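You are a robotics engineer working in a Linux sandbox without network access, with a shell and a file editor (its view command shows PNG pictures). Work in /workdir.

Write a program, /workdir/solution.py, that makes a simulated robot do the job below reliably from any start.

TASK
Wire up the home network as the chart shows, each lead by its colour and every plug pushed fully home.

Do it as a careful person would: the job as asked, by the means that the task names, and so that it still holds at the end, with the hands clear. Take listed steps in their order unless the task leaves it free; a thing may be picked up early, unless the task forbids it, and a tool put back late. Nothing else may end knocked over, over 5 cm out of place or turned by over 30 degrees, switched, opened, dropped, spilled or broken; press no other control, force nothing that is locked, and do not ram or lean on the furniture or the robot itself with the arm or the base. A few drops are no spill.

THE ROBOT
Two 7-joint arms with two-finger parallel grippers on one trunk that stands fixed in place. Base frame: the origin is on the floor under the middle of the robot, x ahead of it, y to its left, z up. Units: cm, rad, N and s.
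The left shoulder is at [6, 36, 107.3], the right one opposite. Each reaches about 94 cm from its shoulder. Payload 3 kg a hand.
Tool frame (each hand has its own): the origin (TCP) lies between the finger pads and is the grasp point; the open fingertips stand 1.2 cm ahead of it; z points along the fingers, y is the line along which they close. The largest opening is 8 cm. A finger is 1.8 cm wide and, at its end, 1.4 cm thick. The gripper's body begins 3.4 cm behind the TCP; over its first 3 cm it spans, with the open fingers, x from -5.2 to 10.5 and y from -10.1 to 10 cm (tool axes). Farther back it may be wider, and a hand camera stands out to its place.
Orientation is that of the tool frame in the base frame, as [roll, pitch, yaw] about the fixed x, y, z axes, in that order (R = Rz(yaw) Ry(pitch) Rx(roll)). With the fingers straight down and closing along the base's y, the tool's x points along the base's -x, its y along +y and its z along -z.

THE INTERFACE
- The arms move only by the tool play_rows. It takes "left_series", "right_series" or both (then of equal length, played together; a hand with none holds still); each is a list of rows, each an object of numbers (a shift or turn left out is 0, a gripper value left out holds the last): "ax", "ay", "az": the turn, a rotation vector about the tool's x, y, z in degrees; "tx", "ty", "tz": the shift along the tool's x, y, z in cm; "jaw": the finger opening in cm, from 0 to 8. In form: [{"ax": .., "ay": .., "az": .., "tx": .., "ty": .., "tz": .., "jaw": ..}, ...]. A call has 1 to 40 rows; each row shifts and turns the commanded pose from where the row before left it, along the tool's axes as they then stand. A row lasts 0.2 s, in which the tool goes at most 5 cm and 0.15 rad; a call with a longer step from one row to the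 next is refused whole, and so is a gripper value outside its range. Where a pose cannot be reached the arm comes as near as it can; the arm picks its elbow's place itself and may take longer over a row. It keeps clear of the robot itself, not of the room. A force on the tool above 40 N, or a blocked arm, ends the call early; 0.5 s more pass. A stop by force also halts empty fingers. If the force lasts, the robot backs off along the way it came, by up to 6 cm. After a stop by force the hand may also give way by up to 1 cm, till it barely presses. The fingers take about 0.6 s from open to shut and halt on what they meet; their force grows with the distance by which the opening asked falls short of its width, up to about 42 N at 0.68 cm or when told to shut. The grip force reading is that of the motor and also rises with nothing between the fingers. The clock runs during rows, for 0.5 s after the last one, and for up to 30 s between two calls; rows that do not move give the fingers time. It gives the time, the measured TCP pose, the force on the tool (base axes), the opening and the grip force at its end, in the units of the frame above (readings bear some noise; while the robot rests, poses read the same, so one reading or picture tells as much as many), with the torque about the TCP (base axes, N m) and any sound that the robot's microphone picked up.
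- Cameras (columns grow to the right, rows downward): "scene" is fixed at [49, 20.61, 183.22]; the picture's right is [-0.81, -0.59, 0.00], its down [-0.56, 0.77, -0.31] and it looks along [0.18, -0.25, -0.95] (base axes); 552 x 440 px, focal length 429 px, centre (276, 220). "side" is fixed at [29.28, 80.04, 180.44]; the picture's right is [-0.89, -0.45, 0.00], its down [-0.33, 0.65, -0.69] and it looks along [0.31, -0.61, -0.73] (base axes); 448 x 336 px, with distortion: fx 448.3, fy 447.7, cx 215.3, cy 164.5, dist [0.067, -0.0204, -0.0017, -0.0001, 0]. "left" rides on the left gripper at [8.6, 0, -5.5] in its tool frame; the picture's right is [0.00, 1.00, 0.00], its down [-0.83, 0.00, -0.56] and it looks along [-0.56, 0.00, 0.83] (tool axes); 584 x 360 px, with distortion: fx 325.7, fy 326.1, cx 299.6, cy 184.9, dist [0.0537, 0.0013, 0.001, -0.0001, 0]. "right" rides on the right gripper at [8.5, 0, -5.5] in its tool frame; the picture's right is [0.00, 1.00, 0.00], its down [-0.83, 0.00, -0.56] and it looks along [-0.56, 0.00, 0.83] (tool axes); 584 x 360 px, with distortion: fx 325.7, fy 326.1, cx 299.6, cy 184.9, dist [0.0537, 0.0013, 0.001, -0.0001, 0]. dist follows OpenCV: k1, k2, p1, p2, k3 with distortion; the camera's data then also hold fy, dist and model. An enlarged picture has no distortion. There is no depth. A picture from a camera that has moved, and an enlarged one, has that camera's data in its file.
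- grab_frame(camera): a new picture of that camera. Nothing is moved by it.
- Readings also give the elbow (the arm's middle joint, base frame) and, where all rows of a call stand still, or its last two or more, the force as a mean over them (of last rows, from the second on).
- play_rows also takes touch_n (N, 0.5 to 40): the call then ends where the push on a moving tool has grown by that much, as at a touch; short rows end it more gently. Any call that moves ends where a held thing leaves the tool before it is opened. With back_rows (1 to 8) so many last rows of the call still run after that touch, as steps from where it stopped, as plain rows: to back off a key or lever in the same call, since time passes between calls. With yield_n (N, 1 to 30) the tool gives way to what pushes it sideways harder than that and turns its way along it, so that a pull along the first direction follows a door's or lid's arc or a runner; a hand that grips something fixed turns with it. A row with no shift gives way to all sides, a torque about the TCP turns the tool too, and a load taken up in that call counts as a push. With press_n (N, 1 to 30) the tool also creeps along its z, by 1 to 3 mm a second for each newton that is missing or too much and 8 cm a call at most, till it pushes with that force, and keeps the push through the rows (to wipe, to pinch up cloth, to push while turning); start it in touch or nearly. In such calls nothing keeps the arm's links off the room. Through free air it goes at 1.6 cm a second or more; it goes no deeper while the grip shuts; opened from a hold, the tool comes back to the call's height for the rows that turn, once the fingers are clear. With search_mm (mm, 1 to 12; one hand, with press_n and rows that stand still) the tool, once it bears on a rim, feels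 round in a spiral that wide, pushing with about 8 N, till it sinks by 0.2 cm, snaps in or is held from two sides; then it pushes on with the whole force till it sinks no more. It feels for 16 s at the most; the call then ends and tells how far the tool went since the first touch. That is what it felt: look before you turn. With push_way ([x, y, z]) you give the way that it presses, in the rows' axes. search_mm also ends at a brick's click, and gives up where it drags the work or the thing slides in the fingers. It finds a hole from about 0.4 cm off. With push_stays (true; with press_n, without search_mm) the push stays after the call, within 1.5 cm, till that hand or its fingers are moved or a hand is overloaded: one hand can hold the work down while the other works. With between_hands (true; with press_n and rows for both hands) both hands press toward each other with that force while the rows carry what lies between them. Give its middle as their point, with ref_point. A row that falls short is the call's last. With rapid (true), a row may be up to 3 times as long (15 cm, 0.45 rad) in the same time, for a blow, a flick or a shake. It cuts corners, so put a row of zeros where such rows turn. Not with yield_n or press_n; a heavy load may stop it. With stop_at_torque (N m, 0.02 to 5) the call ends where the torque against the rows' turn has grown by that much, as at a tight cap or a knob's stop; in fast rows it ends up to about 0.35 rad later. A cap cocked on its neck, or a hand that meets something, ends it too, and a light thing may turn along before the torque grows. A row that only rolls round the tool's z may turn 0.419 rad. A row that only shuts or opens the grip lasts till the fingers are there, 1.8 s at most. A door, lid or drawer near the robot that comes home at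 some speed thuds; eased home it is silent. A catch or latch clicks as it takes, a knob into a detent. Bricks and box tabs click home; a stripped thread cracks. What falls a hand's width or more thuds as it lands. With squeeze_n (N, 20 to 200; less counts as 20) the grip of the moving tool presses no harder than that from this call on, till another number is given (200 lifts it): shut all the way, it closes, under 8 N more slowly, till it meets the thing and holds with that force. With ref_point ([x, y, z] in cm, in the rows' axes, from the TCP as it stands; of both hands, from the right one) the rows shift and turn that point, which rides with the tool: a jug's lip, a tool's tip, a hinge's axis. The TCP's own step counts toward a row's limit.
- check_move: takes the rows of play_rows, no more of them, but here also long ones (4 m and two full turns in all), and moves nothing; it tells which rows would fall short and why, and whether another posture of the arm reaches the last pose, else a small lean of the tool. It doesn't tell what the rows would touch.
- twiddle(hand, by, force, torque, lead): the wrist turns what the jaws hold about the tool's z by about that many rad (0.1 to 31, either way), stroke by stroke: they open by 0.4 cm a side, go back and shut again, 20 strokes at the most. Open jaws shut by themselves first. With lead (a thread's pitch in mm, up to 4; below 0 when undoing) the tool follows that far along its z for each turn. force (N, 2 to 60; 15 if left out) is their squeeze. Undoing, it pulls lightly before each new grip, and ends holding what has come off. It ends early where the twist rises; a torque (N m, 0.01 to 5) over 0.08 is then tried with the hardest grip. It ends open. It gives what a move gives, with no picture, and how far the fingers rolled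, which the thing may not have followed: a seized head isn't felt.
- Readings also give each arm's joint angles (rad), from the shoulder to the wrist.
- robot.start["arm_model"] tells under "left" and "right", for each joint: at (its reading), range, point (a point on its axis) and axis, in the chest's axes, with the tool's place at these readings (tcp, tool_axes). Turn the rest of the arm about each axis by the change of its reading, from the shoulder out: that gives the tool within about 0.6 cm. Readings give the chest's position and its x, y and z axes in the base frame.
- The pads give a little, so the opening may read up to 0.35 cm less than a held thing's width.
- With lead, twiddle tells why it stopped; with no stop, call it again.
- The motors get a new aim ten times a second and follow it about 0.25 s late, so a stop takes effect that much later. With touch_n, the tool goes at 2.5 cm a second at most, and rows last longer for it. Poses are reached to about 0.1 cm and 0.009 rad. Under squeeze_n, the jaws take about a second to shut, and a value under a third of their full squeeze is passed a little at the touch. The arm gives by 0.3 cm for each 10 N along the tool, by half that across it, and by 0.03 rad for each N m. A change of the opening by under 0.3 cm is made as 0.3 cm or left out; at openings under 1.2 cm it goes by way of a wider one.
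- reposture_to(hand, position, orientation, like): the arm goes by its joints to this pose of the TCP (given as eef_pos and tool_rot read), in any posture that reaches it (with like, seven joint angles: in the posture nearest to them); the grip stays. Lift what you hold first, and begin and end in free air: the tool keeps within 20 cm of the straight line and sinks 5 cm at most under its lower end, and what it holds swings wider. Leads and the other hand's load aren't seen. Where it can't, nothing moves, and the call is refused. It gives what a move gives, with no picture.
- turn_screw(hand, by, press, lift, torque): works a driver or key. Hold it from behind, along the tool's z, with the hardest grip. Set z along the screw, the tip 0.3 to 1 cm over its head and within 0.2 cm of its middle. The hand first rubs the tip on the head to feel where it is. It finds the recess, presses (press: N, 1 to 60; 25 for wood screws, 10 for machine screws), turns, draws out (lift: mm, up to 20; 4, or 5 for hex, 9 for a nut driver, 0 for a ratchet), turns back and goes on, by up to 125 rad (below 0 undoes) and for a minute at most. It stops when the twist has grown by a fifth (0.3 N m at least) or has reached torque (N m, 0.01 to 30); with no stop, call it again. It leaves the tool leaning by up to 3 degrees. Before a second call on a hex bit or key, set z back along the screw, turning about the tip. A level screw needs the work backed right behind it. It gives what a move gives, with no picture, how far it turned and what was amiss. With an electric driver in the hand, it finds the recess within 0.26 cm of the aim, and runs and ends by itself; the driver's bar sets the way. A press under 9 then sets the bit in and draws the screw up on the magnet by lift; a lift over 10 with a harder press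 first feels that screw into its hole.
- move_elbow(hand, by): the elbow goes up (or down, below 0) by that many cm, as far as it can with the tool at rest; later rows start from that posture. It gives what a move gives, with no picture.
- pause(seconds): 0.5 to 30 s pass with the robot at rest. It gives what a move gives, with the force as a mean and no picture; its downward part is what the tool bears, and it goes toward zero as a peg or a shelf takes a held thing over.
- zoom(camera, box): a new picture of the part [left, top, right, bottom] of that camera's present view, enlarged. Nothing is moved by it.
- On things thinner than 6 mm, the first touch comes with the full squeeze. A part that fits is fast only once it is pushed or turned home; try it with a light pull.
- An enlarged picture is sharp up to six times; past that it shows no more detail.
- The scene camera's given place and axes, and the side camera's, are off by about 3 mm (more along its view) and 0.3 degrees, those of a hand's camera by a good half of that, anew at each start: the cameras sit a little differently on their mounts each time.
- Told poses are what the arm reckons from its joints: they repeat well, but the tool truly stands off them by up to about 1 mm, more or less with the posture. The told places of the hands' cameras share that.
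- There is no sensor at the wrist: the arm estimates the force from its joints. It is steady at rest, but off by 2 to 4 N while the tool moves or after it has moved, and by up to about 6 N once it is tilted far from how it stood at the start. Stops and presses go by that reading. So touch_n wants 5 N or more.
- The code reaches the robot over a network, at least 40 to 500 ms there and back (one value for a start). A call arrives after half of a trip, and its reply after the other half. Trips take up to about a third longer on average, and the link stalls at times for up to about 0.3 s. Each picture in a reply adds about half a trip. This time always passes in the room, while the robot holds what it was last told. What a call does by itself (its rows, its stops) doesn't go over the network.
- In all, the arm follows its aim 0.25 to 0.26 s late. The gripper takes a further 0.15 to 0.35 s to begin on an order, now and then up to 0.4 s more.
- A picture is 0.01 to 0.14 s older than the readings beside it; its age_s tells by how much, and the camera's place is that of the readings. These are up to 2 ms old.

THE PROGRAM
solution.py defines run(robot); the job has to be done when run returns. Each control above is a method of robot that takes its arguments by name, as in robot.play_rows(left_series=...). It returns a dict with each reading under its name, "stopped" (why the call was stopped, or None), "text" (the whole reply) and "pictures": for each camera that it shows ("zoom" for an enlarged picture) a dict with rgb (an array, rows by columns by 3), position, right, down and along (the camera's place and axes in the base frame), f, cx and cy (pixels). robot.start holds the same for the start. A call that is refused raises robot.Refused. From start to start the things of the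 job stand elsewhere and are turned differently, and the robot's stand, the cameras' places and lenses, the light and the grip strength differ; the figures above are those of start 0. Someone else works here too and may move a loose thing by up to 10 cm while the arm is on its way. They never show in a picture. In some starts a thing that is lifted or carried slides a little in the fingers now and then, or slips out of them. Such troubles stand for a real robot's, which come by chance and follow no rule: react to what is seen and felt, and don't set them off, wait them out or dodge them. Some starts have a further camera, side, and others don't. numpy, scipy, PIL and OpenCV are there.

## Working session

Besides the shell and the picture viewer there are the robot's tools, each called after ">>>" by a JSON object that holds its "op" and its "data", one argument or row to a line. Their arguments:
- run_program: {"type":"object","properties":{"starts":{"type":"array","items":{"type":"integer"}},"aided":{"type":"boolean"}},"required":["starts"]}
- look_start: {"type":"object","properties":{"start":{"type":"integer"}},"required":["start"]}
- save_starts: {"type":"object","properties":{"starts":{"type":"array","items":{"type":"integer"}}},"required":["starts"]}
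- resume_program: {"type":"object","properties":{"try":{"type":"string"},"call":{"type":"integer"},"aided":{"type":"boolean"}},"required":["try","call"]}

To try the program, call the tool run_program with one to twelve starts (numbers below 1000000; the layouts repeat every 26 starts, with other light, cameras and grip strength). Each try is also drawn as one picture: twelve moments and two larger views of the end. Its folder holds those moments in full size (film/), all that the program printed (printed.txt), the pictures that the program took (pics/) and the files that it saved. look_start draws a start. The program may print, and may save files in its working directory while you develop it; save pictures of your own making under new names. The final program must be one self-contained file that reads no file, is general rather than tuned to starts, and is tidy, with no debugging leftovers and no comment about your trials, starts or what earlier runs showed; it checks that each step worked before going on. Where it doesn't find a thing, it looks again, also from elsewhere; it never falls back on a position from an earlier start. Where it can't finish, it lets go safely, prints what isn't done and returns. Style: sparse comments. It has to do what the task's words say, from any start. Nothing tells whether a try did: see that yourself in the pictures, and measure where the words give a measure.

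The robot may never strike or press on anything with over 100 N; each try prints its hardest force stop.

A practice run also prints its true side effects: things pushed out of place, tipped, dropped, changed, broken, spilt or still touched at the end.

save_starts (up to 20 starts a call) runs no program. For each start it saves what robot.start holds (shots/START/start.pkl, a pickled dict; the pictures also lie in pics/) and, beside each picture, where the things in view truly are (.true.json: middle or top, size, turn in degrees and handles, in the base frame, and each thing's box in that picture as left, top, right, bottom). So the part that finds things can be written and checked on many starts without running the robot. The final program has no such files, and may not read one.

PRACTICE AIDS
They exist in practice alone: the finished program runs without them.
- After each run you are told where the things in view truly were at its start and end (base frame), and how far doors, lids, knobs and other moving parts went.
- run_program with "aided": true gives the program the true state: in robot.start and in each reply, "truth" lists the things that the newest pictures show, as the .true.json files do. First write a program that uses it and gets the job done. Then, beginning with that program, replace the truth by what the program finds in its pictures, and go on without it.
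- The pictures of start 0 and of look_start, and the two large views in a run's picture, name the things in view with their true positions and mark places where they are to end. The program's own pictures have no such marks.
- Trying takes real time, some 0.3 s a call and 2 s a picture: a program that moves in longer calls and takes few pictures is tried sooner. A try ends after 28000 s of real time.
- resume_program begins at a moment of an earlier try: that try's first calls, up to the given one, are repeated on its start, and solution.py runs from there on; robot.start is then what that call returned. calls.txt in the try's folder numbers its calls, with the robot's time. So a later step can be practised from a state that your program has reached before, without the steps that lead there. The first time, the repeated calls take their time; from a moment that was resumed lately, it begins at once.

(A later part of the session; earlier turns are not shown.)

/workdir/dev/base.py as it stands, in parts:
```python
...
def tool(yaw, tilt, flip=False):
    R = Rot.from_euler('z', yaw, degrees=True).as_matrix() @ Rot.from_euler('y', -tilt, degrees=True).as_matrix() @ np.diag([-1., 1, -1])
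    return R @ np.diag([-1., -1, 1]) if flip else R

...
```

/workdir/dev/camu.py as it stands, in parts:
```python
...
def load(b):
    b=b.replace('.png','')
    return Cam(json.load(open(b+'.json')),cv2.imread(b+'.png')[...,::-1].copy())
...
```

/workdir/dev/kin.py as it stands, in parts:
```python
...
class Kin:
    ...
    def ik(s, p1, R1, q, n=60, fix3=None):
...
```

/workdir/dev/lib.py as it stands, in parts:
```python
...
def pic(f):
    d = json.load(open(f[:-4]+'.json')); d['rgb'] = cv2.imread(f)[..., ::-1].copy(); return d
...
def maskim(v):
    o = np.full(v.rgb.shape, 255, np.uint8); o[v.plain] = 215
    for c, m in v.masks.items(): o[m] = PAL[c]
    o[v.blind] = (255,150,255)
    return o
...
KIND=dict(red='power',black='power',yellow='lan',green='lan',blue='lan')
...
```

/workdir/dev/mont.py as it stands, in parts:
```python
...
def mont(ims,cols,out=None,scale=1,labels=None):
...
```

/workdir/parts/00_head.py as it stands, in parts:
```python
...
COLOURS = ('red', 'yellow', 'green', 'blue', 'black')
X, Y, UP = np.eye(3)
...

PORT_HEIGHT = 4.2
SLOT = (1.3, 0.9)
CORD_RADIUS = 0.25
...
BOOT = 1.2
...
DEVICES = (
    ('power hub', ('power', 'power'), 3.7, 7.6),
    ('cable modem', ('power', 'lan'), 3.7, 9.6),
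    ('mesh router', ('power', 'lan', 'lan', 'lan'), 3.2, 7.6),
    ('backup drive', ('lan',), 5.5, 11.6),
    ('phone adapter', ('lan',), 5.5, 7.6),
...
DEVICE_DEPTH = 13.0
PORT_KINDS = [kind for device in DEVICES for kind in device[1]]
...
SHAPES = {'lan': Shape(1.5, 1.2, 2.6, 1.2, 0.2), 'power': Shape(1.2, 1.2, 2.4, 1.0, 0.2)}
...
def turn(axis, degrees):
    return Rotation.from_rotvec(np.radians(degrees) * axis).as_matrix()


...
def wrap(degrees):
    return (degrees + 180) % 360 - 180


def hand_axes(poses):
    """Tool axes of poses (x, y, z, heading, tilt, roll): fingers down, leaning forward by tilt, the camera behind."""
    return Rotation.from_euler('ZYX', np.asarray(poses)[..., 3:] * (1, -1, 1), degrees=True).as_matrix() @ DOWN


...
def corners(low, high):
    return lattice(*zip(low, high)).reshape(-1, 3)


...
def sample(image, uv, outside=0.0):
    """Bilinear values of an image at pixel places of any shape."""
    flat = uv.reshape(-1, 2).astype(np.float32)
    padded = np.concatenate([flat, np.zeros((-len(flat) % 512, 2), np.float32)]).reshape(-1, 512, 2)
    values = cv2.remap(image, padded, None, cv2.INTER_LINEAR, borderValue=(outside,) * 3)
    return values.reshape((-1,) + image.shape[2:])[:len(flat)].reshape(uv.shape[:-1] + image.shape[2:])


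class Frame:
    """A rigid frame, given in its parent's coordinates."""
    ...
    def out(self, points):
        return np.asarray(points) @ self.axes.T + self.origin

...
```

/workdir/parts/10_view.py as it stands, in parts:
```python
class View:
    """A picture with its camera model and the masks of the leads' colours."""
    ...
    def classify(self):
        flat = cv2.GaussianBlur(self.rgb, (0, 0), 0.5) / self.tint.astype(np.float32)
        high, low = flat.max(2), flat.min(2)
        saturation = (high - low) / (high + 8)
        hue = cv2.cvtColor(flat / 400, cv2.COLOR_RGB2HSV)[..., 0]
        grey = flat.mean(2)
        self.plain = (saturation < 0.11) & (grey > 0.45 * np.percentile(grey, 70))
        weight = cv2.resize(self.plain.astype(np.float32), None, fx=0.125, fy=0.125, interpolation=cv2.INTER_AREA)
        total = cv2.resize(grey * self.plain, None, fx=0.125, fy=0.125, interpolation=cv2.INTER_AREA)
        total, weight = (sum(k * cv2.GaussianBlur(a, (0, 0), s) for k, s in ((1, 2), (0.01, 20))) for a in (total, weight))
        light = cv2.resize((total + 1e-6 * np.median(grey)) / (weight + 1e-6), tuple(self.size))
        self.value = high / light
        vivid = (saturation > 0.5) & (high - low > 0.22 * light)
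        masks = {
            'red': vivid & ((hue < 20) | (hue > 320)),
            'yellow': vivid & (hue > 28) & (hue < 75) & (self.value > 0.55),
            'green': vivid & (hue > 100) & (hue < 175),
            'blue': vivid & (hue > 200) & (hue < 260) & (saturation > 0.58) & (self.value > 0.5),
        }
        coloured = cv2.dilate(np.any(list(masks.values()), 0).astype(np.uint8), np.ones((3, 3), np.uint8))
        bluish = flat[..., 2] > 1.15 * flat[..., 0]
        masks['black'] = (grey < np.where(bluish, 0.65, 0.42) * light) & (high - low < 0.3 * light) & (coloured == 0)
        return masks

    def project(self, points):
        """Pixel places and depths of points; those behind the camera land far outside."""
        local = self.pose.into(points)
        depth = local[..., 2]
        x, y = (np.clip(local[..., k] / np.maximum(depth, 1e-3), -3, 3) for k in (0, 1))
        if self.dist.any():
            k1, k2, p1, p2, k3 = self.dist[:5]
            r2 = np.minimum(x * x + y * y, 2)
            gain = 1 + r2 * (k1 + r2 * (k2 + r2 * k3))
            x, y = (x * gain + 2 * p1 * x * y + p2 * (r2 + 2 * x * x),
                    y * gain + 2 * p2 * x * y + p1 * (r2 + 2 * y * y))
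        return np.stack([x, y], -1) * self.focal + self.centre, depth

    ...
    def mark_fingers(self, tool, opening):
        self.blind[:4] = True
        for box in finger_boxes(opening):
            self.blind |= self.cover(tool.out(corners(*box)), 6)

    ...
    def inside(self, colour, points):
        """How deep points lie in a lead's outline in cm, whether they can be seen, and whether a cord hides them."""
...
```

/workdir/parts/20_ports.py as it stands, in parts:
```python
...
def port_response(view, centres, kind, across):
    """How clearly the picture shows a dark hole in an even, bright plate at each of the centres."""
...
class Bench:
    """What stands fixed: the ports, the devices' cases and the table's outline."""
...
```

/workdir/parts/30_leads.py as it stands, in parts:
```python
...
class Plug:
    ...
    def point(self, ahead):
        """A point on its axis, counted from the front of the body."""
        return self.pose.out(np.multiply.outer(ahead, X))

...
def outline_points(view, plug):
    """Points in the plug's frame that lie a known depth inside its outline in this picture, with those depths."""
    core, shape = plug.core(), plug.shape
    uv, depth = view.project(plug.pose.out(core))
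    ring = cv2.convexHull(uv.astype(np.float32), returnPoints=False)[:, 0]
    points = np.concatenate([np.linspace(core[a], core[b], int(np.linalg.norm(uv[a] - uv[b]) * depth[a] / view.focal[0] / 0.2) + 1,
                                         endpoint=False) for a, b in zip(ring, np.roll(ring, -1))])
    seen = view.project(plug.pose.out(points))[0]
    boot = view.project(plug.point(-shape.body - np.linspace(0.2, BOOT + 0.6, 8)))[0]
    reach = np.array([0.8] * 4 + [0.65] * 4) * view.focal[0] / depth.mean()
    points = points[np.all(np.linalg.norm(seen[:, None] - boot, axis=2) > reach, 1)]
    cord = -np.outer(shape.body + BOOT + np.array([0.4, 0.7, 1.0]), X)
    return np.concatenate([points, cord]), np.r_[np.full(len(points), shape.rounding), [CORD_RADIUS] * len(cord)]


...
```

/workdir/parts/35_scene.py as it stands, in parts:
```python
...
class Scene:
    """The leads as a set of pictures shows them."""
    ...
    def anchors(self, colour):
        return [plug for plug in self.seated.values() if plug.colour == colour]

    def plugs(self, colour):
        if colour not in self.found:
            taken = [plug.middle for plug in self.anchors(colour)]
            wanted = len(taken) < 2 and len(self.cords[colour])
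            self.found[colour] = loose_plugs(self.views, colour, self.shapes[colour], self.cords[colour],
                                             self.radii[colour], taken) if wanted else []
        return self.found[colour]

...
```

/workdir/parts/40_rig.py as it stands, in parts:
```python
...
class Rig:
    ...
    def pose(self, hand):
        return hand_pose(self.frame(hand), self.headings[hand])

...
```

```bash
cd /workdir; grep -n "PLUGIN False" data/010_start0/log.txt; awk 'NR>=290 && NR<=345' data/010_start0/log.txt | cut -c1-290; cat runs/010_start0/printed.txt | tail -5; ls runs/010_start0 runs
```

```text
321:  PLUGIN False
   #436 inhand [('green', array([ -1.  , -71.78,   4.21]), array([ 1.07, -0.02, -0.87]), 0.0, 90)]
  PLUGIN True
   #437 t584 r 1 [ -2.06 -71.75   4.95  -0.11   7.68  -0.21] w 2.6 F [-2. -1. -1.]     
   #438 t586 r 9 [ -3.08 -71.79  15.05  -0.05  -0.17  -0.21] w 2.6 F [-1.  0. -0.]     
SCENE 30 #441 r1076 [0, 1, 2, 3, 4, 5, 6, 8, 9] gre(-21,-43,0.8 h111 p2 m0.06) 
  CHOOSE green direct port7 right cost1.3 [-20.6 -44.3   1.6 110.7  11.8] open3.1 behind0.0 flip0
   #452 t602 r 6 [-20.5  -44.44   8.67 110.88  11.46  -0.02] w 8.0 F [-1. -0. -0.]     
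  near 31 #451 r1084 [0, 1, 2, 3, 4, 5, 6, 8, 9] gre(-20,-44,0.6 h110 p1 m0.11 ERR -1.3,-0.1,0.0,-0,1) 
  CONFIRM green direct port7 right cost1.3 [-19.9 -45.3   1.5 109.9  11.3] open3.1 behind0.0 flip0
   #455 t605 r 5 [-19.9  -45.23   3.67 109.91  11.52   0.09] w 3.11 F [-2. -0.  0.]     
   #456 t606 r 5 [-19.98 -45.28   1.83 109.85  11.12   0.03] w 3.11 F [-1.  0.  0.] {'touch_n': 8}    
   #457 t608 r 10 [-19.88 -45.27   1.38 109.85  11.     0.03] w 3.11 F [-2. -1.  0.] {'touch_n': 6} stopped in row 7 (right hand): the force on the tool changed by as much as was asked; the commanded pose now lies on the row's line, as far along as the tool go   
   #458 t609 r 2 [-19.92 -45.33   1.46 109.96  11.69  -0.32] w 3.11 F [-1.  1. -1.]     
   #459 t611 r 1 [-19.92 -45.32   1.46 109.96  11.69  -0.32] w 1.4 F [-1.  1. -1.]     
  TAKE True
   #460 inhand [('green', array([-20.69, -43.27,   0.61]), array([-0.77,  2.05, -0.85]), 111.0, 90)]
   #461 t614 r 14 [-12.39 -45.94   8.07  51.47  10.94  -0.21] w 1.4 F [-1.  1. -1.]     
   #462 t618 r 13 [ -5.88 -46.51   5.14   0.19  10.49  -0.21] w 1.4 F [-1.  1.  0.]     
   #463 inhand [('green', array([ -3.7 , -46.48,   4.21]), array([ 2.18,  0.03, -0.93]), 2.0, 89)]
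   #464 t619 r 4 [ -4.04 -46.65   5.05   0.19  10.49  -0.21] w 1.4 F [-6.  0.  1.]     
   #465 t623 r 5 [ -3.13 -46.64   5.12   0.59   7.91   0.32] w 1.4 F [-2.  1.  1.] {'press_n': 25, 'search_mm': 4} stopped in row 5 (right hand): it sank and bears again, or is held from two sides; the commanded pose is now the measured one  snap ('q', array([ 2.5, -1.1, -2.2,  1.6, -1.2, 
      TEXT ['the right tool went since the first touch: [0.92, 0.01, 0.07]']
   #466 inhand [('green', array([ -1.  , -46.58,   4.21]), array([ 2.13,  0.06, -0.91]), 1.0, 90)]
   #467 t625 r 6 [ -5.9  -46.64   5.08   0.19  10.2   -0.09] w 1.4 F [-1.  1.  1.]    pop 
   #468 inhand [('green', array([ -3.7 , -46.58,   4.21]), array([ 2.2 ,  0.06, -0.87]), 1.0, 92)]
   #469 t626 r 4 [ -3.98 -46.63   5.03  -0.28  10.49   0.09] w 1.4 F [-6. -0. -0.]     
   #470 t630 r 5 [ -3.13 -46.57   5.09  -0.51   9.74  -0.21] w 1.4 F [-3.  2. -0.] {'press_n': 25, 'search_mm': 8} stopped in row 5 (right hand): it sank and bears again, or is held from two sides; the commanded pose is now the measured one  snap ('q', array([ 2.5, -1.1, -2.2,  1.6, -1.2, 
      TEXT ['the right tool went since the first touch: [0.85, 0.06, 0.05]']
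   #471 inhand [('green', array([ -1.  , -46.58,   4.21]), array([ 2.13, -0.01, -0.88]), 0.0, 90)]
   #472 t632 r 6 [ -5.84 -46.66   5.07  -0.04  10.2    0.09] w 1.4 F [-2.  1. -1.]    pop 
   #473 inhand [('green', array([ -3.7 , -46.58,   4.21]), array([ 2.14,  0.08, -0.86]), 1.0, 90)]
  PLUGIN False
  REST [-19.   -57.29   1.95  38.48  11.25   0.  ]
   #474 t635 r 11 [-15.07 -54.07   5.53  27.06  11.23  -0.09] w 1.4 F [-1.  1.  1.]     
   #475 t638 r 10 [-19.03 -57.31   1.95  38.57  11.4    0.02] w 1.4 F [-1.  1.  0.]     
   #476 t639 r 1 [-19.03 -57.32   1.95  38.57  11.4    0.02] w 2.6 F [-2.  1.  1.]     
   #477 t642 r 10 [-19.87 -57.93  14.95  38.57  -0.     0.03] w 2.6 F [-1.  0.  0.]     
SCENE 32 #480 r1198 [0, 1, 2, 3, 4, 5, 6, 8, 9] gre(-18,-55,0.6 h73 p1 m0.03) 
  CHOOSE green direct port7 right cost1.3 [-18.4 -56.4   1.5  72.8  11.2] open3.1 behind0.0 flip0
   #491 t657 r 6 [-18.34 -56.39   8.49  72.78  11.4   -0.26] w 8.0 F [-1.  1.  0.]     
  near 33 #490 r1205 [0, 1, 2, 3, 4, 5, 6, 8, 9] gre(-18,-56,0.7 h73 p0 m0.01 ERR -0.4,-0.0,0.1,0,0) 
  CONFIRM green direct port7 right cost1.4 [-18.2 -56.6   1.5  73.   10.1] open3.1 behind0.0 flip0
   #494 t660 r 5 [-18.27 -56.62   3.6   73.18  10.2    0.32] w 3.11 F [-1. -0. -0.]     
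   #495 t661 r 5 [-18.24 -56.66   1.89  72.78   9.91  -0.09] w 3.11 F [-1.  0. -0.] {'touch_n': 8}    
   #496 t664 r 11 [-18.21 -56.65   1.36  72.78   9.8   -0.02] w 3.11 F [-1.  0. -1.] {'touch_n': 6} stopped in row 9 (right hand): the force on the tool changed by as much as was asked; the commanded pose now lies on the row's line, as far along as the tool go   
   #497 t665 r 2 [-18.27 -56.59   1.48  73.18  10.6    0.09] w 3.11 F [-0.  0. -2.]     
   #498 t666 r 1 [-18.26 -56.59   1.48  73.18  10.6   -0.02] w 1.4 F [-0.  0. -1.]     
  TAKE True
   #499 inhand [('green', array([-17.9 , -55.37,   0.61]), array([ 0.36,  1.22, -0.87]), 73.0, 90)]
   #500 t669 r 11 [-12.11 -51.67   8.05  37.08  10.49  -0.32] w 1.4 F [-1.  1. -1.]     
   #501 t672 r 11 [ -5.92 -46.62   4.98   0.3   10.49  -0.44] w 1.4 F [-1.  1. -0.]     
   #502 inhand [('green', array([ -4.6 , -46.58,   4.11]), array([ 1.32,  0.04, -0.87]), 1.0, 89)]
   #503 t674 r 4 [ -3.87 -46.66   5.09   0.07  10.6    0.32] w 1.4 F [-1. -0.  0.]     
   #504 t678 r 5 [ -2.27 -46.57   5.13   0.01   9.51   0.32] w 1.4 F [-1.  1. -2.] {'press_n': 25, 'search_mm': 4} stopped in row 5 (right hand): it sank and bears again, or is held from two sides; the commanded pose is now the measured one  snap ('q', array([ 2.5, -1.2, -2.2,  1.6, -1.2, 
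      TEXT ['the right tool went since the first touch: [0.87, 0.06, 0.05]']
   #505 inhand [('green', array([ -1.  , -46.58,   4.21]), array([ 1.27, -0.01, -0.92]), 0.0, 89)]
 red0 red~ red~ red2 blu~ yel5 yel3 blu6 blu~ blu8 bla1 bla~ bla~ bla4 gre9 gre7!plug gre7 real 1269
runs:
003_start0
004_start0
005_start0
006_start0
006_start1
006_start11
006_start15
006_start17
006_start2
006_start21
006_start22
006_start23
006_start24
006_start25
006_start7
007_start0
007_start1
007_start2
007_start3
008_start10
008_start15
008_start17
008_start18
008_start2
008_start21
008_start24
008_start4
008_start5
008_start7
009_start0
009_start2
009_start21
009_start7
010_start0
010_start2
010_start21
010_start7

runs/010_start0:
calls.txt
dbg.pkl
film
film.png
log.txt
pics
printed.txt
solution.py
```

```bash
cd /workdir; cat dev/mont.py; cat >> dev/lib.py <<'E'
class Run:
    """Offline access to a logged try."""
    def __init__(s, d):
        s.d = d if d.startswith('/') else '/workdir/' + d
        D = pickle.load(open(s.d + '/dbg.pkl', 'rb')); s.scenes, s.looks, s.cal = D['scenes'], D['looks'], D['cal']
        s.W = Frame(*s.cal['row']); s.eyes = {h: Frame(*e) for h, e in s.cal['eyes'].items()}; s.chart = s.cal['chart']
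        s.bench = Bench.__new__(Bench); b = s.bench; b.ports = s.cal['places']; b.middle = (b.ports[0] + b.ports[-1]) / 2 * Y; b.table = s.cal['table']
        b.devices, first = [], 0
        for _, kinds, overhang, height in DEVICES:
            left, right = b.ports[first, 1], b.ports[first + len(kinds) - 1, 1]
            b.devices.append(((0, right - overhang, 0), (DEVICE_DEPTH, left + overhang, height))); first += len(kinds)
    def file(s, n):
        return (glob.glob(f'{s.d}/{n:03d}_*.png') + glob.glob(f'{s.d}/pics/{n:03d}_*.png'))[0]
    def view(s, n):
        L = s.looks[n]; v = View(pic(s.file(n)), s.W); v.hand = L['hand']; v.pose = v.pose @ s.eyes[v.hand]
        v.tool = Frame(*L['tool']); v.mark_fingers(v.tool, L['width']); v.n = n; v.truth = L['truth']; return v
    def scene(s, i):
        S = s.scenes[i]; return Scene([s.view(n) for n in S['views']], s.bench, s.chart, S['seated'])
def draw_plug(im, v, p, col=(255, 0, 255), k=1):
    sh = p.shape; uv = v.project(p.pose.out(corners((-sh.body, -sh.width / 2, -sh.height / 2), (0, sh.width / 2, sh.height / 2))))[0]
    if np.abs(uv).max() > 3000: return
    cv2.polylines(im, [cv2.convexHull(np.round((uv + .5) * k).astype(np.int32))], True, col, 1)
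    a, b = np.round((v.project(p.point(np.array([0, 1.2])))[0] + .5) * k).astype(int); cv2.line(im, tuple(map(int, a)), tuple(map(int, b)), col, 1)
def true_plug(t):
    sh = SHAPES[KIND[t[0]]]; ax = turn(UP, t[2])
    return Plug(t[0], sh, Frame(t[1] - ax[:, 0] * (sh.nose - sh.body - BOOT) / 2, ax))
E
python3 - <<'E'
import sys; sys.path.insert(0,'/workdir/dev')
from lib import *
R=Run('data/010_start0')
ims=[]
for i in (31,33):
    sc=R.scene(i)
    for v in sc.views:
        im=v.rgb[...,::-1].astype(np.uint8).copy(); m=maskim(v)
        for p in sc.plugs('green'): draw_plug(im,v,p); draw_plug(m,v,p)
        for t in v.truth:
            if t[0]=='green': draw_plug(im,v,true_plug(t),(0,255,255))
        ims.append(np.hstack([im,m]))
cv2.imwrite('/workdir/v/a.png',np.vstack(ims))
print({t['name']:(t['centre'],t.get('yaw')) for t in R.looks[480]['raw'] if 'plug' not in t['name']})
print({t['name']:(t['centre'],t.get('yaw')) for t in R.looks[min(R.looks)]['raw'] if 'plug' not in t['name']})
E
```

```text
import sys,cv2,numpy as np
def mont(ims,cols,out=None,scale=1,labels=None):
    ims=[cv2.imread(i) if isinstance(i,str) else i for i in ims]
    ims=[cv2.cvtColor(i,cv2.COLOR_GRAY2BGR) if i.ndim==2 else i for i in ims]
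    if scale!=1: ims=[cv2.resize(i,None,fx=scale,fy=scale,interpolation=cv2.INTER_AREA if scale<1 else cv2.INTER_CUBIC) for i in ims]
    h=max(i.shape[0] for i in ims);w=max(i.shape[1] for i in ims)
    rows=(len(ims)+cols-1)//cols
    M=np.zeros((rows*h,cols*w,3),np.uint8)
    for k,i in enumerate(ims):
        r,c=divmod(k,cols);M[r*h:r*h+i.shape[0],c*w:c*w+i.shape[1]]=i
        if labels: cv2.putText(M,str(labels[k]),(c*w+3,r*h+16),0,0.55,(0,255,255),2)
    if out: cv2.imwrite(out,M)
    return M
if __name__=='__main__':
    mont(sys.argv[4:],int(sys.argv[2]),sys.argv[1],float(sys.argv[3]),[a.split('/')[-1][:-4] for a in sys.argv[4:]])Traceback (most recent call last):
  File "<stdin>", line 6, in <module>
  File "/workdir/dev/lib.py", line 55, in scene
    S = s.scenes[i]; return Scene([s.view(n) for n in S['views']], s.bench, s.chart, S['seated'])
                                   ~~~~~~^^^
  File "/workdir/dev/lib.py", line 52, in view
    L = s.looks[n]; v = View(pic(s.file(n)), s.W); v.hand = L['hand']; v.pose = v.pose @ s.eyes[v.hand]
                                 ~~~~~~^^^
  File "/workdir/dev/lib.py", line 50, in file
    return (glob.glob(f'{s.d}/{n:03d}_*.png') + glob.glob(f'{s.d}/pics/{n:03d}_*.png'))[0]
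           ~~~~~~~~~~~~~~~~~~~~~~~~~~~~~~~~~~~~~~~~~~~~~~~~~~~~~~~~~~~~~~~~~~~~~~~~~~~~^^^
IndexError: list index out of range
```

View /workdir/v/a.png

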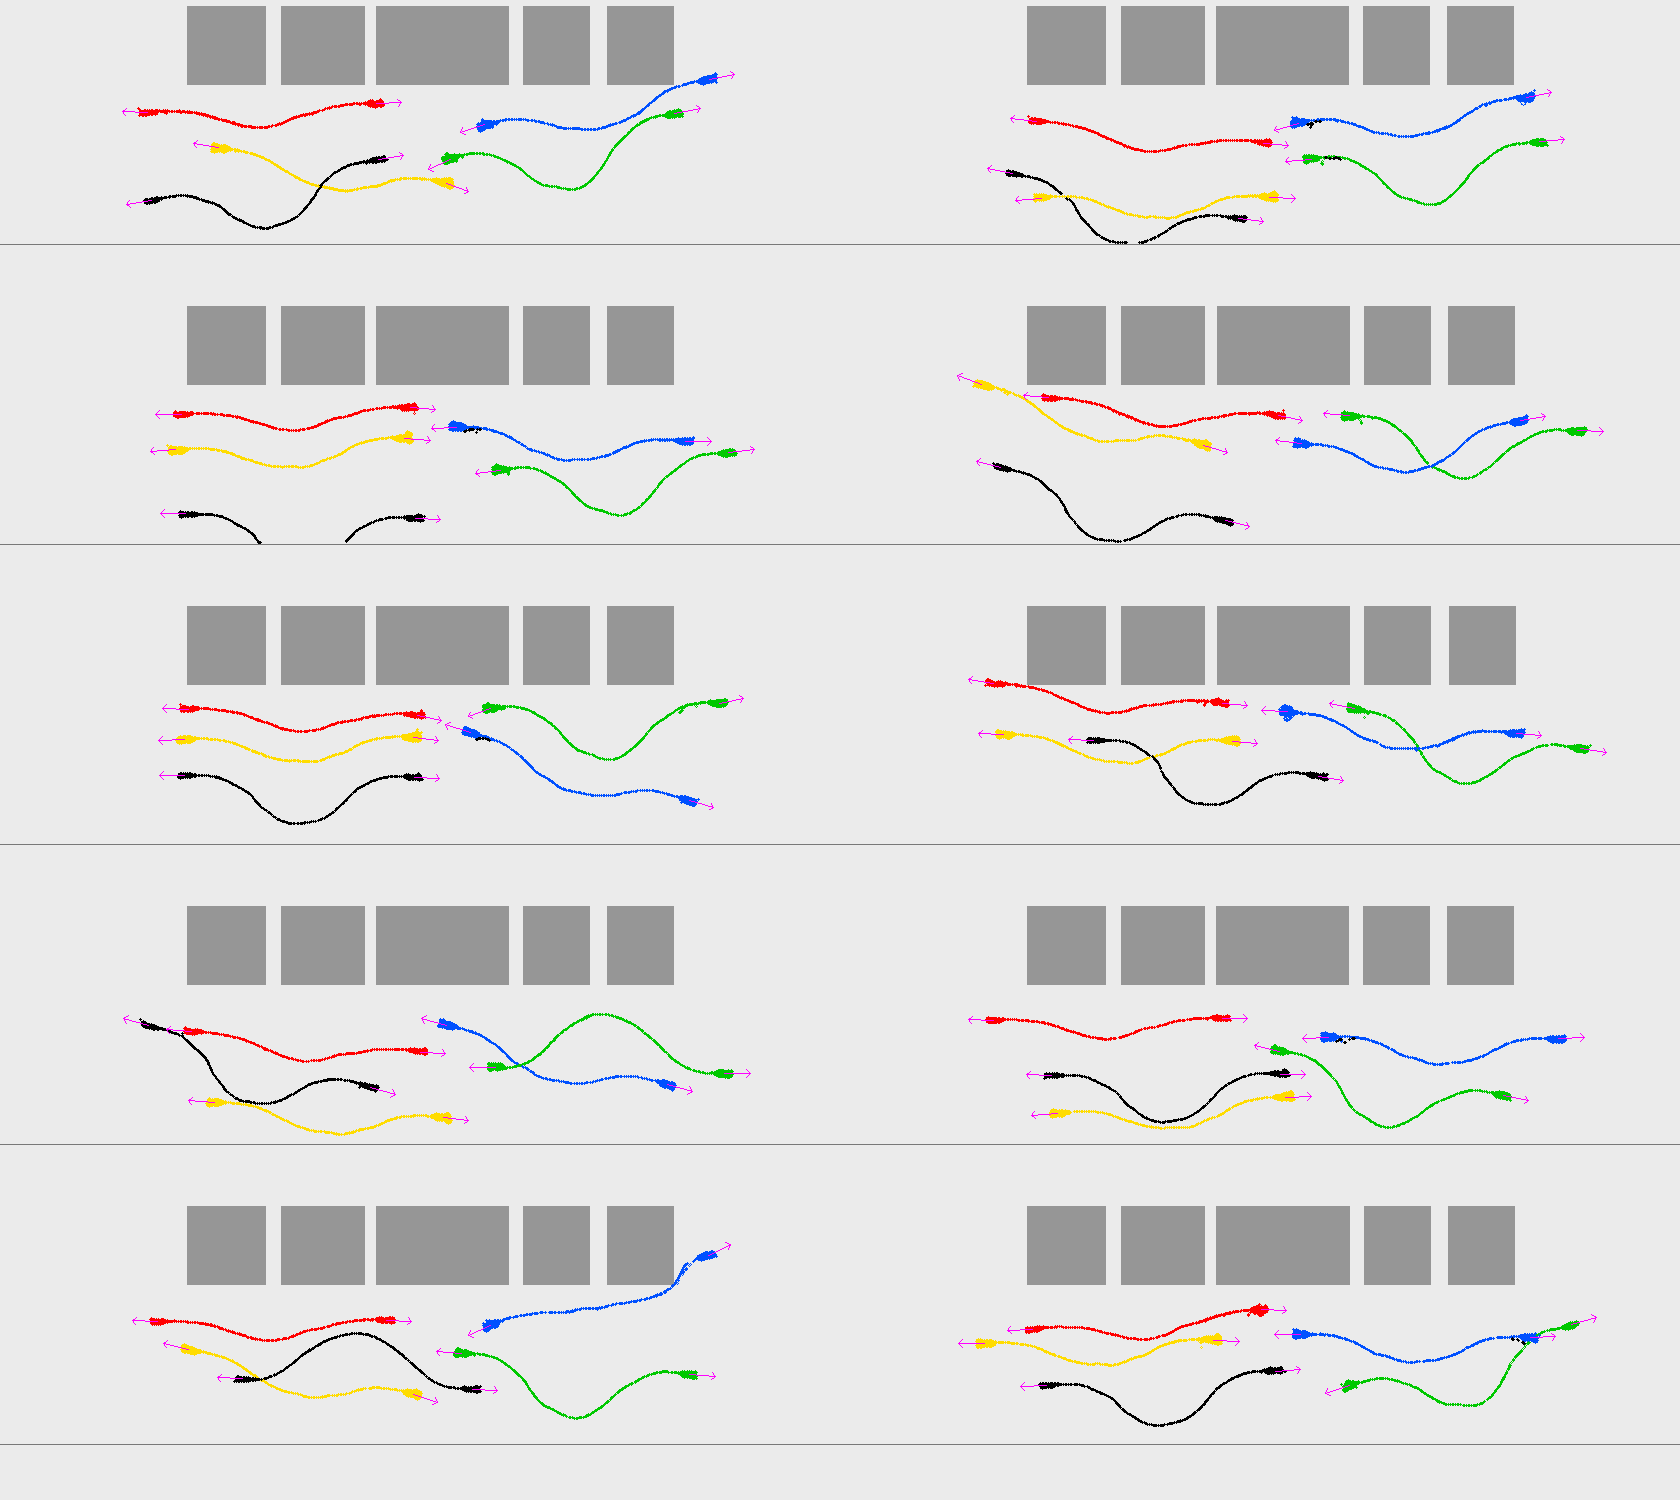

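```bash
cd /workdir; ls data/010_start0 | grep png | sed -n '1,12p;$p' | tr '\n' ' '; ls data/010_start0 | grep -c png;  ls runs/010_start0/pics | grep png | sed -n '1,12p;$p' | tr '\n' ' '; python3 -c "
import pickle
D=pickle.load(open('data/010_start0/dbg.pkl','rb')); k=sorted(D['looks']); print(k[:12],k[-1],len(k))"; head -12 runs/010_start0/calls.txt; tail -2 runs/010_start0/calls.txt
```

```text
000_left.png 000_right.png 000_scene.png 000_side.png 002_left.png 003_right.png 005_left.png 007_right.png 009_left.png 010_right.png 013_left.png 014_right.png 565_right.png 190
000_left.png 000_right.png 000_scene.png 000_side.png 002_left.png 003_right.png 005_left.png 007_right.png 009_left.png 010_right.png 013_left.png 014_right.png 565_right.png [2, 3, 5, 6, 8, 9, 11, 12, 14, 15, 17, 18] 517 186
1 2.8 s play_rows
2 2.9 s grab_frame
3 3.1 s grab_frame
4 4.9 s play_rows
5 5.0 s grab_frame
6 5.3 s grab_frame
7 7.5 s play_rows
8 7.6 s grab_frame
9 7.8 s grab_frame
10 13.4 s play_rows
11 13.6 s grab_frame
12 13.8 s grab_frame
516 691.1 s grab_frame
517 691.3 s grab_frame
```

```bash
cd /workdir; python3 - <<'E'
import re
s=open('dev/lib.py').read()
s=s.replace("""        return (glob.glob(f'{s.d}/{n:03d}_*.png') + glob.glob(f'{s.d}/pics/{n:03d}_*.png'))[0]
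""","""        fs = [f for f in glob.glob(f'{s.d}/[0-9]*.png') + glob.glob(f'{s.d}/pics/*.png') if not os.path.basename(f).startswith('000')]
        fs.sort(key=lambda f: int(os.path.basename(f).split('_')[0]))
        return fs[sorted(s.looks).index(n)]
""")
open('dev/lib.py','w').write(s)
E
cat > dev/near.py <<'E'
import sys; sys.path.insert(0,'/workdir/dev')
from lib import *
R=Run(sys.argv[1]); col=sys.argv[2]
ims=[]
for i in map(int,sys.argv[3:]):
    sc=R.scene(i)
    for v in sc.views:
        im=v.rgb[...,::-1].astype(np.uint8).copy(); m=maskim(v)
        for p in sc.plugs(col): draw_plug(im,v,p); draw_plug(m,v,p)
        for t in v.truth:
            if t[0]==col: draw_plug(im,v,true_plug(t),(0,255,255))
        ims.append(np.hstack([im,m]))
    print([(p.middle,round(p.heading),round(p.pitch),round(p.misfit,2)) for p in sc.plugs(col)])
mont(ims,1 if len(ims)<5 else 2,'/workdir/v/a.png',1 if len(ims)<5 else .8)
E
python3 dev/near.py data/010_start0 green 31 33; python3 - <<'E'
import sys; sys.path.insert(0,'/workdir/dev')
from lib import *
R=Run('data/010_start0')
for n in (14,480): print({t['name']:(t['centre'],t.get('yaw')) for t in R.looks[n]['raw'] if 'plug' not in t['name']})
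E
```

```text
[(array([-20.21, -44.45,   0.61]), 110, 1, np.float64(0.11))]
[(array([-17.98, -55.77,   0.67]), 73, 0, np.float64(0.01))]
{'red lead': ([72.6, 11.4, 74.3], None), 'black lead': ([55.5, 14.7, 74.4], None), 'yellow lead': ([61.3, 3.2, 74.3], None), 'blue lead': ([67.8, -34.6, 74.3], None), 'green lead': ([53.6, -35.0, 74.2], None)}
{'red lead': ([69.4, 10.2, 76.9], None), 'black lead': ([67.1, 4.1, 76.3], None), 'yellow lead': ([66.9, -5.8, 76.0], None), 'blue lead': ([66.8, -27.2, 76.1], None), 'green lead': ([60.8, -48.1, 75.2], None)}
```

View /workdir/v/a.png

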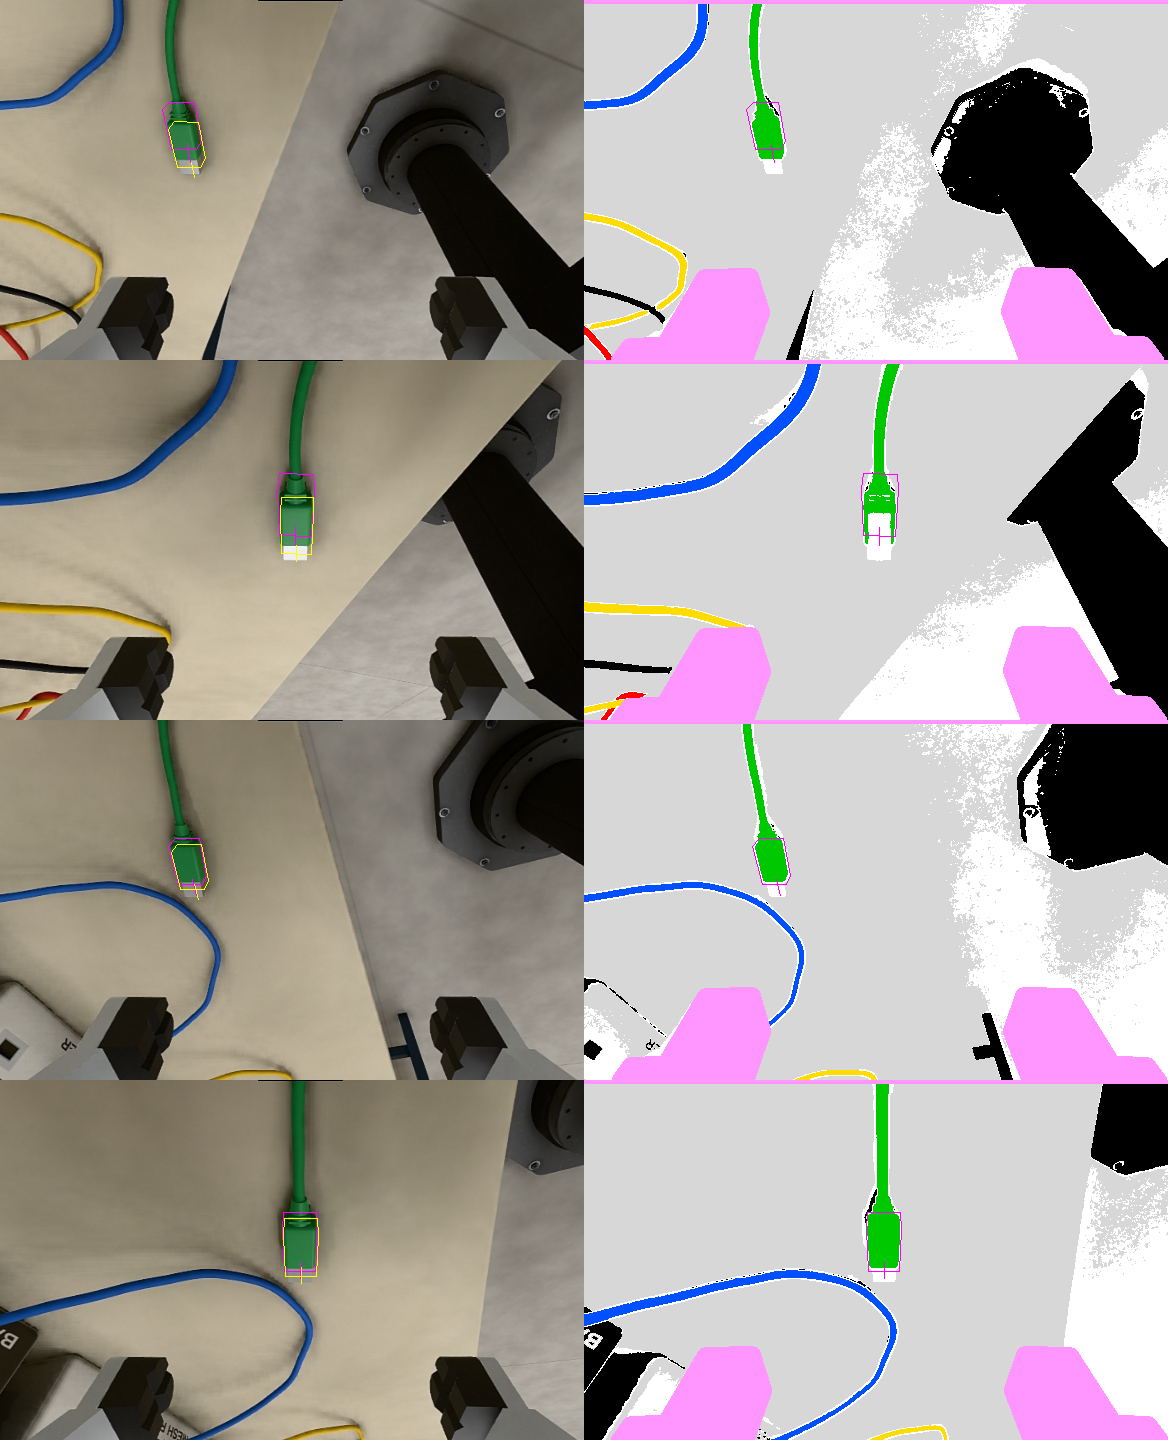

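```bash
cd /workdir; cat > dev/t6.py <<'E'
"""Plug fits against the truth in logged scenes. usage: t6.py near|over dirs..."""
import sys; sys.path.insert(0,'/workdir/dev')
from lib import *
from multiprocessing import Pool
def work(d):
    R=Run(d); out=[]
    for i,S in enumerate(R.scenes):
        near=len(S['views'])<=3
        if near!=(sys.argv[1]=='near'): continue
        sc=R.scene(i)
        T=list({(t[0],tuple(t[1].round(0))):t for v in sc.views for t in v.truth}.values())
        T=[t for t in T if not any(np.linalg.norm(a.middle-t[1])<1.2 for a in sc.anchors(t[0]))]
        if near: T=[t for t in T if np.linalg.norm((t[1]-sc.views[-1].tool.origin)[:2])<2.2]
        for t in T:
            ps=sc.plugs(t[0]); p=min(ps,key=lambda p:np.linalg.norm(p.middle-t[1]),default=None)
            if p is None or np.linalg.norm(p.middle-t[1])>3: out.append((d,i,t[0],t[1],None)); continue
            e=(p.point((p.shape.nose-p.shape.body-BOOT)/2)-t[1])@turn(UP,t[2])
            out.append((d,i,t[0],t[1],np.r_[e,wrap(p.heading-t[2]),abs(p.pitch)-abs(90-t[3]),p.misfit]))
        if not near:
            for c in COLOURS:
                for p in sc.plugs(c):
                    if not any(t[0]==c and np.linalg.norm(p.middle-t[1])<3 for t in T): out.append((d,i,c,p.middle,'ghost'))
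    return out
with Pool(2) as P: res=sum(P.map(work,sys.argv[2:]),[])
lim=np.array([.5,.25,.3,5,5]) if sys.argv[1]=='near' else np.array([.9,.6,.6,12,12])
E=np.array([r[4] for r in res if isinstance(r[4],np.ndarray)])
for r in res:
    if not isinstance(r[4],np.ndarray) or (np.abs(r[4][:5])>lim).any(): print(r[0][-11:],*r[1:])
print(len(res),'median',np.median(E,0),'p90',np.percentile(np.abs(E),90,axis=0))
E
export OMP_NUM_THREADS=1; time python3 dev/t6.py near data/010_start{0,2,7,21}
```

```text
/010_start0 31 green [-20.69 -43.27   0.61] [-1.27 -0.05  0.   -0.05  1.25  0.11]
/010_start7 23 blue [-11.65 -40.81   0.57] [-0.12 -0.28  0.06  0.66  3.06  0.02]
27 median [-0.13 -0.13  0.05  0.01  0.96  0.02] p90 [0.36 0.21 0.12 0.54 2.79 0.03]
real	0m9.061s
user	0m16.946s
sys	0m0.211s
```

```bash
cd /workdir; python3 - <<'E'
s=open('parts/10_view.py').read()
old=s[s.index("        vivid = (saturation > 0.5)"):s.index("        coloured = cv2.dilate(np.any(list(masks.values())")]
new='''        chroma = high - low
        masks = {}
        for colour, (first, last, least_saturation, least_value) in SHADES.items():
            fitting = ((hue - first) % 360 < last - first) & (self.value > least_value)
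            vivid = fitting & (saturation > least_saturation) & (chroma > 0.22 * light)
            nearby = cv2.dilate(cv2.blur(chroma * vivid, (3, 3)), np.ones((31, 31), np.uint8))
            sheen = fitting & (saturation > 0.25) & (chroma > 0.7 * nearby) & (nearby > 0.22 * light)
            masks[colour] = vivid | sheen
'''
s=s.replace(old,new).replace("(high - low < 0.3 * light)","(chroma < 0.3 * light)")
open('parts/10_view.py','w').write(s)
s=open('parts/00_head.py').read()
s=s.replace("PORT_HEIGHT = 4.2\n","""# Hue from and to, least saturation, and least brightness beside the table's.
SHADES = {'red': (-40, 20, 0.5, 0), 'yellow': (28, 75, 0.5, 0.55), 'green': (100, 175, 0.5, 0), 'blue': (200, 260, 0.58, 0.5)}

PORT_HEIGHT = 4.2
""")
s=s.replace("""    flat = uv.reshape(-1, 2).astype(np.float32)
    padded = np.concatenate([flat, np.zeros((-len(flat) % 512, 2), np.float32)])""","""    flat = uv.reshape(-1, 2).astype(np.float32)
    padded = np.concatenate([flat, np.zeros((512 - len(flat) % 512, 2), np.float32)])""")
open('parts/00_head.py','w').write(s)
s=open('parts/10_view.py').read()
s=s.replace("        if self.dist.any():\n            flat = cv2.undistortPoints","        if self.dist.any() and len(flat):\n            flat = cv2.undistortPoints")
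open('parts/10_view.py','w').write(s)
E
export OMP_NUM_THREADS=1; python3 dev/t6.py near data/010_start{0,2,7,21}; time python3 dev/t6.py over data/010_start{0,2,7,21}
python3 - <<'E'
import sys; sys.path.insert(0,'/workdir/dev')
from lib import *
from kin import Kin
s=pickle.load(open('/workdir/shots/0/start.pkl','rb'))
K=Kin(s,'left')
for name,p in dict(o1=(-22,15,26,-5),o2=(-28,26,26,4),o3=(-14,36,28,-14),park=(-28,48,30,0),park2=(-20,54,28,0),o2b=(-26,26,22,-6),near=(-24,36,14,0),near2=(-24,36,8,15),c=(-25,15,40,32)).items():
    print(name,[K.ik(np.array([78+p[0],p[1]+m,74+p[2]]),hand_axes([0,0,0,0,p[3],0]),K.q0,fix3=0)[0][1].round(2) for m in (-13,0,6)])
E
```

```text
/010_start7 23 blue [-11.65 -40.81   0.57] [-0.12 -0.28  0.06  0.66  3.06  0.02]
27 median [-0.13 -0.13  0.05  0.05  0.83  0.02] p90 [0.36 0.21 0.12 0.54 2.79 0.03]
/010_start0 2 green [-20.89 -37.77   0.61] [-0.4   0.25  0.31  4.07 12.72  0.05]
/010_start0 6 green [-20.89 -37.77   0.61] [-0.39  0.25  0.32  3.66 13.72  0.06]
/010_start0 16 green [-20.89 -37.77   0.61] [-0.39  0.24  0.29  4.07 12.45  0.05]
/010_start0 18 green [-20.89 -37.77   0.61] [-0.41  0.22  0.23  3.66 12.1   0.06]
/010_start0 20 green [-20.89 -37.77   0.61] [-0.39  0.24  0.29  3.84 12.36  0.05]
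/010_start0 22 green [-20.89 -37.77   0.61] [-0.37  0.22  0.3   4.56 14.23  0.06]
/010_start0 28 green [-20.89 -37.77   0.61] [-0.39  0.24  0.27  4.83 14.62  0.05]
/010_start2 0 blue [  0.99 -83.36   0.54] [  -0.7    -0.19    0.04 -162.71   13.14    0.09]
/010_start2 0 green [-12.38 -39.78   0.54] [-0.12  0.24  0.29  9.83 16.6   0.08]
/010_start2 2 green [-12.38 -39.78   0.54] [-0.14  0.3   0.32 10.6  17.11  0.07]
/010_start2 4 green [-12.38 -39.78   0.54] [-0.12  0.29  0.32 10.08 16.33  0.07]
/010_start2 6 green [-12.38 -39.78   0.54] [-0.13  0.31  0.36 10.24 17.46  0.07]
/010_start2 8 green [-12.38 -39.78   0.54] [-0.1   0.31  0.35 10.14 16.62  0.07]
/010_start2 10 green [-12.38 -39.78   0.54] [-0.1   0.29  0.34 10.18 17.06  0.07]
/010_start7 2 yellow [-13.76 -31.82   0.57] [-0.03  0.09  0.25 -3.94 12.14  0.08]
010_start21 0 yellow [-18.42 -34.12   0.56] [-0.17 -0.06  0.32 -6.56 16.22  0.06]
010_start21 8 yellow [-18.42 -34.12   0.56] [-0.16 -0.07  0.36 -6.46 16.07  0.06]
010_start21 10 black [-16.05  -5.41   0.56] None
010_start21 10 yellow [-18.42 -34.12   0.56] [-0.16 -0.05  0.31 -4.87 12.84  0.06]
313 median [-0.03 -0.08  0.03 -0.09  1.79  0.04] p90 [0.37 0.28 0.27 3.91 8.97 0.06]
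o1 [np.float64(0.28), np.float64(0.1), np.float64(0.05)]
o2 [np.float64(-0.09), np.float64(-0.22), np.float64(-0.25)]
o3 [np.float64(0.33), np.float64(0.28), np.float64(0.29)]
park [np.float64(-0.29), np.float64(-0.24), np.float64(-0.18)]
park2 [np.float64(-0.02), np.float64(0.06), np.float64(0.13)]
o2b [np.float64(0.09), np.float64(-0.02), np.float64(-0.04)]
near [np.float64(0.18), np.float64(0.14), np.float64(0.15)]
near2 [np.float64(0.33), np.float64(0.3), np.float64(0.31)]
c [np.float64(-0.14), np.float64(-0.36), np.float64(-0.44)]
real	0m37.627s
user	1m7.528s
sys	0m0.534s
```

```bash
cd /workdir; python3 - <<'E'
s=open('parts/30_leads.py').read()
old=s[s.index("    seen = view.project(plug.pose.out(points))[0]\n"):s.index("    cord = -np.outer(")]
new='''    seen, far = view.project(plug.pose.out(points))
    ends, near = view.project(plug.point(np.r_[-shape.body - np.linspace(0.2, BOOT + 0.6, 8), np.linspace(0.4, shape.nose - 0.3, 3)]))
    reach = np.repeat([0.8, 0.65, 0.7], [4, 4, 3]) * view.focal[0] / depth.mean()
    in_front = (np.arange(len(ends)) < 8) | (near < far[:, None])
    points = points[~np.any((np.linalg.norm(seen[:, None] - ends, axis=2) < reach) & in_front, 1)]
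'''
s=s.replace(old,new)
open('parts/30_leads.py','w').write(s)
E
export OMP_NUM_THREADS=1; python3 dev/t6.py near data/010_start{0,2,7,21}; python3 dev/t6.py over data/010_start{0,2,7,21}
cat > dev/t7.py <<'E'
import sys; sys.path.insert(0,'/workdir/dev')
from lib import *
from collections import defaultdict
st=defaultdict(list)
for d in sys.argv[1:]:
    R=Run(d)
    for i,S in enumerate(R.scenes):
        if len(S['views'])<=3 or i%4: continue
        sc=R.scene(i)
        for k,port in enumerate(R.bench.ports):
            c=R.chart[k]; pts=port+np.outer(-np.arange(2.5,6,.5),X); cov=[]; pr=[]
            for v in sc.views:
                ins,seen,hid=v.inside(c,pts)
                if seen.sum()>2: cov.append(np.mean((ins>-.25)[seen]))
                uv=v.project(port[None])[0]
                if sample(v.blind.astype(np.float32),uv,1.)[0]<.1: pr.append(port_response(v,port[None],PORT_KINDS[k],Y)[0])
            dist=np.linalg.norm(sc.cords[c]-(port-4.5*X),axis=1).min(initial=9)
            st[k,k in S['seated']].append((np.mean(cov) if cov else -1,len(cov),dist,np.max(pr,initial=-1),np.median(pr) if pr else -1))
for k in sorted(st): a=np.array(st[k]); print(k,len(a),a.min(0),a.max(0))
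E
python3 dev/t7.py data/010_start{0,2,7,21}
```

```text
/010_start7 23 blue [-11.65 -40.81   0.57] [-0.12 -0.28  0.06  0.66  3.06  0.02]
27 median [-0.13 -0.13  0.05  0.05  0.83  0.02] p90 [0.36 0.21 0.12 0.54 2.79 0.03]
/010_start2 0 blue [  0.99 -83.36   0.54] [  -0.42   -0.12   -0.05 -167.49   16.39    0.08]
010_start21 10 black [-16.05  -5.41   0.56] None
313 median [-0.01 -0.08  0.01 -0.07  1.79  0.03] p90 [0.32 0.24 0.14 2.36 5.28 0.04]
(0, False) 11 [0.   3.   3.95 0.7  0.63] [0.24 3.   9.   0.82 0.71]
(0, True) 14 [0.64 3.   0.06 0.   0.  ] [1.   3.   0.43 0.05 0.03]
(1, False) 22 [0.   1.   9.   0.72 0.63] [0.   2.   9.   0.8  0.78]
(1, True) 3 [1.   1.   0.25 0.   0.  ] [1.   2.   0.36 0.01 0.01]
(2, False) 17 [0.   3.   3.99 0.69 0.64] [0.   3.   9.   0.82 0.81]
(2, True) 8 [1.   3.   0.09 0.   0.  ] [1.   3.   0.23 0.04 0.02]
(3, False) 14 [0.   4.   5.96 0.71 0.61] [0.   4.   9.   0.8  0.74]
(3, True) 11 [1.   4.   0.06 0.   0.  ] [1.   4.   0.27 0.   0.  ]
(4, False) 22 [0.   1.   6.7  0.71 0.69] [0.   2.   9.   0.79 0.77]
(4, True) 3 [1.   1.   0.07 0.   0.  ] [1.   2.   0.19 0.01 0.  ]
(5, False) 10 [0. 3. 9. 0. 0.] [0.   4.   9.   0.76 0.76]
(5, True) 15 [ 1.    3.    0.15 -1.   -1.  ] [1.   4.   0.27 0.   0.  ]
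(6, False) 16 [0.   3.   5.06 0.7  0.69] [0.   4.   9.   0.79 0.78]
(6, True) 9 [1.   3.   0.11 0.   0.  ] [1.   4.   0.21 0.   0.  ]
(7, False) 20 [0.   4.   3.94 0.72 0.58] [0.   4.   9.   0.79 0.75]
(7, True) 5 [0.89 4.   0.16 0.   0.  ] [1.   4.   0.29 0.   0.  ]
(8, False) 18 [0.   3.   3.95 0.73 0.65] [0.   3.   9.   0.83 0.8 ]
(8, True) 7 [1.   3.   0.17 0.   0.  ] [1.  3.  0.2 0.  0. ]
(9, False) 17 [0.   3.   4.31 0.75 0.67] [0.   3.   9.   0.8  0.75]
(9, True) 8 [0.92 3.   0.16 0.   0.  ] [1.   3.   0.31 0.04 0.02]
```

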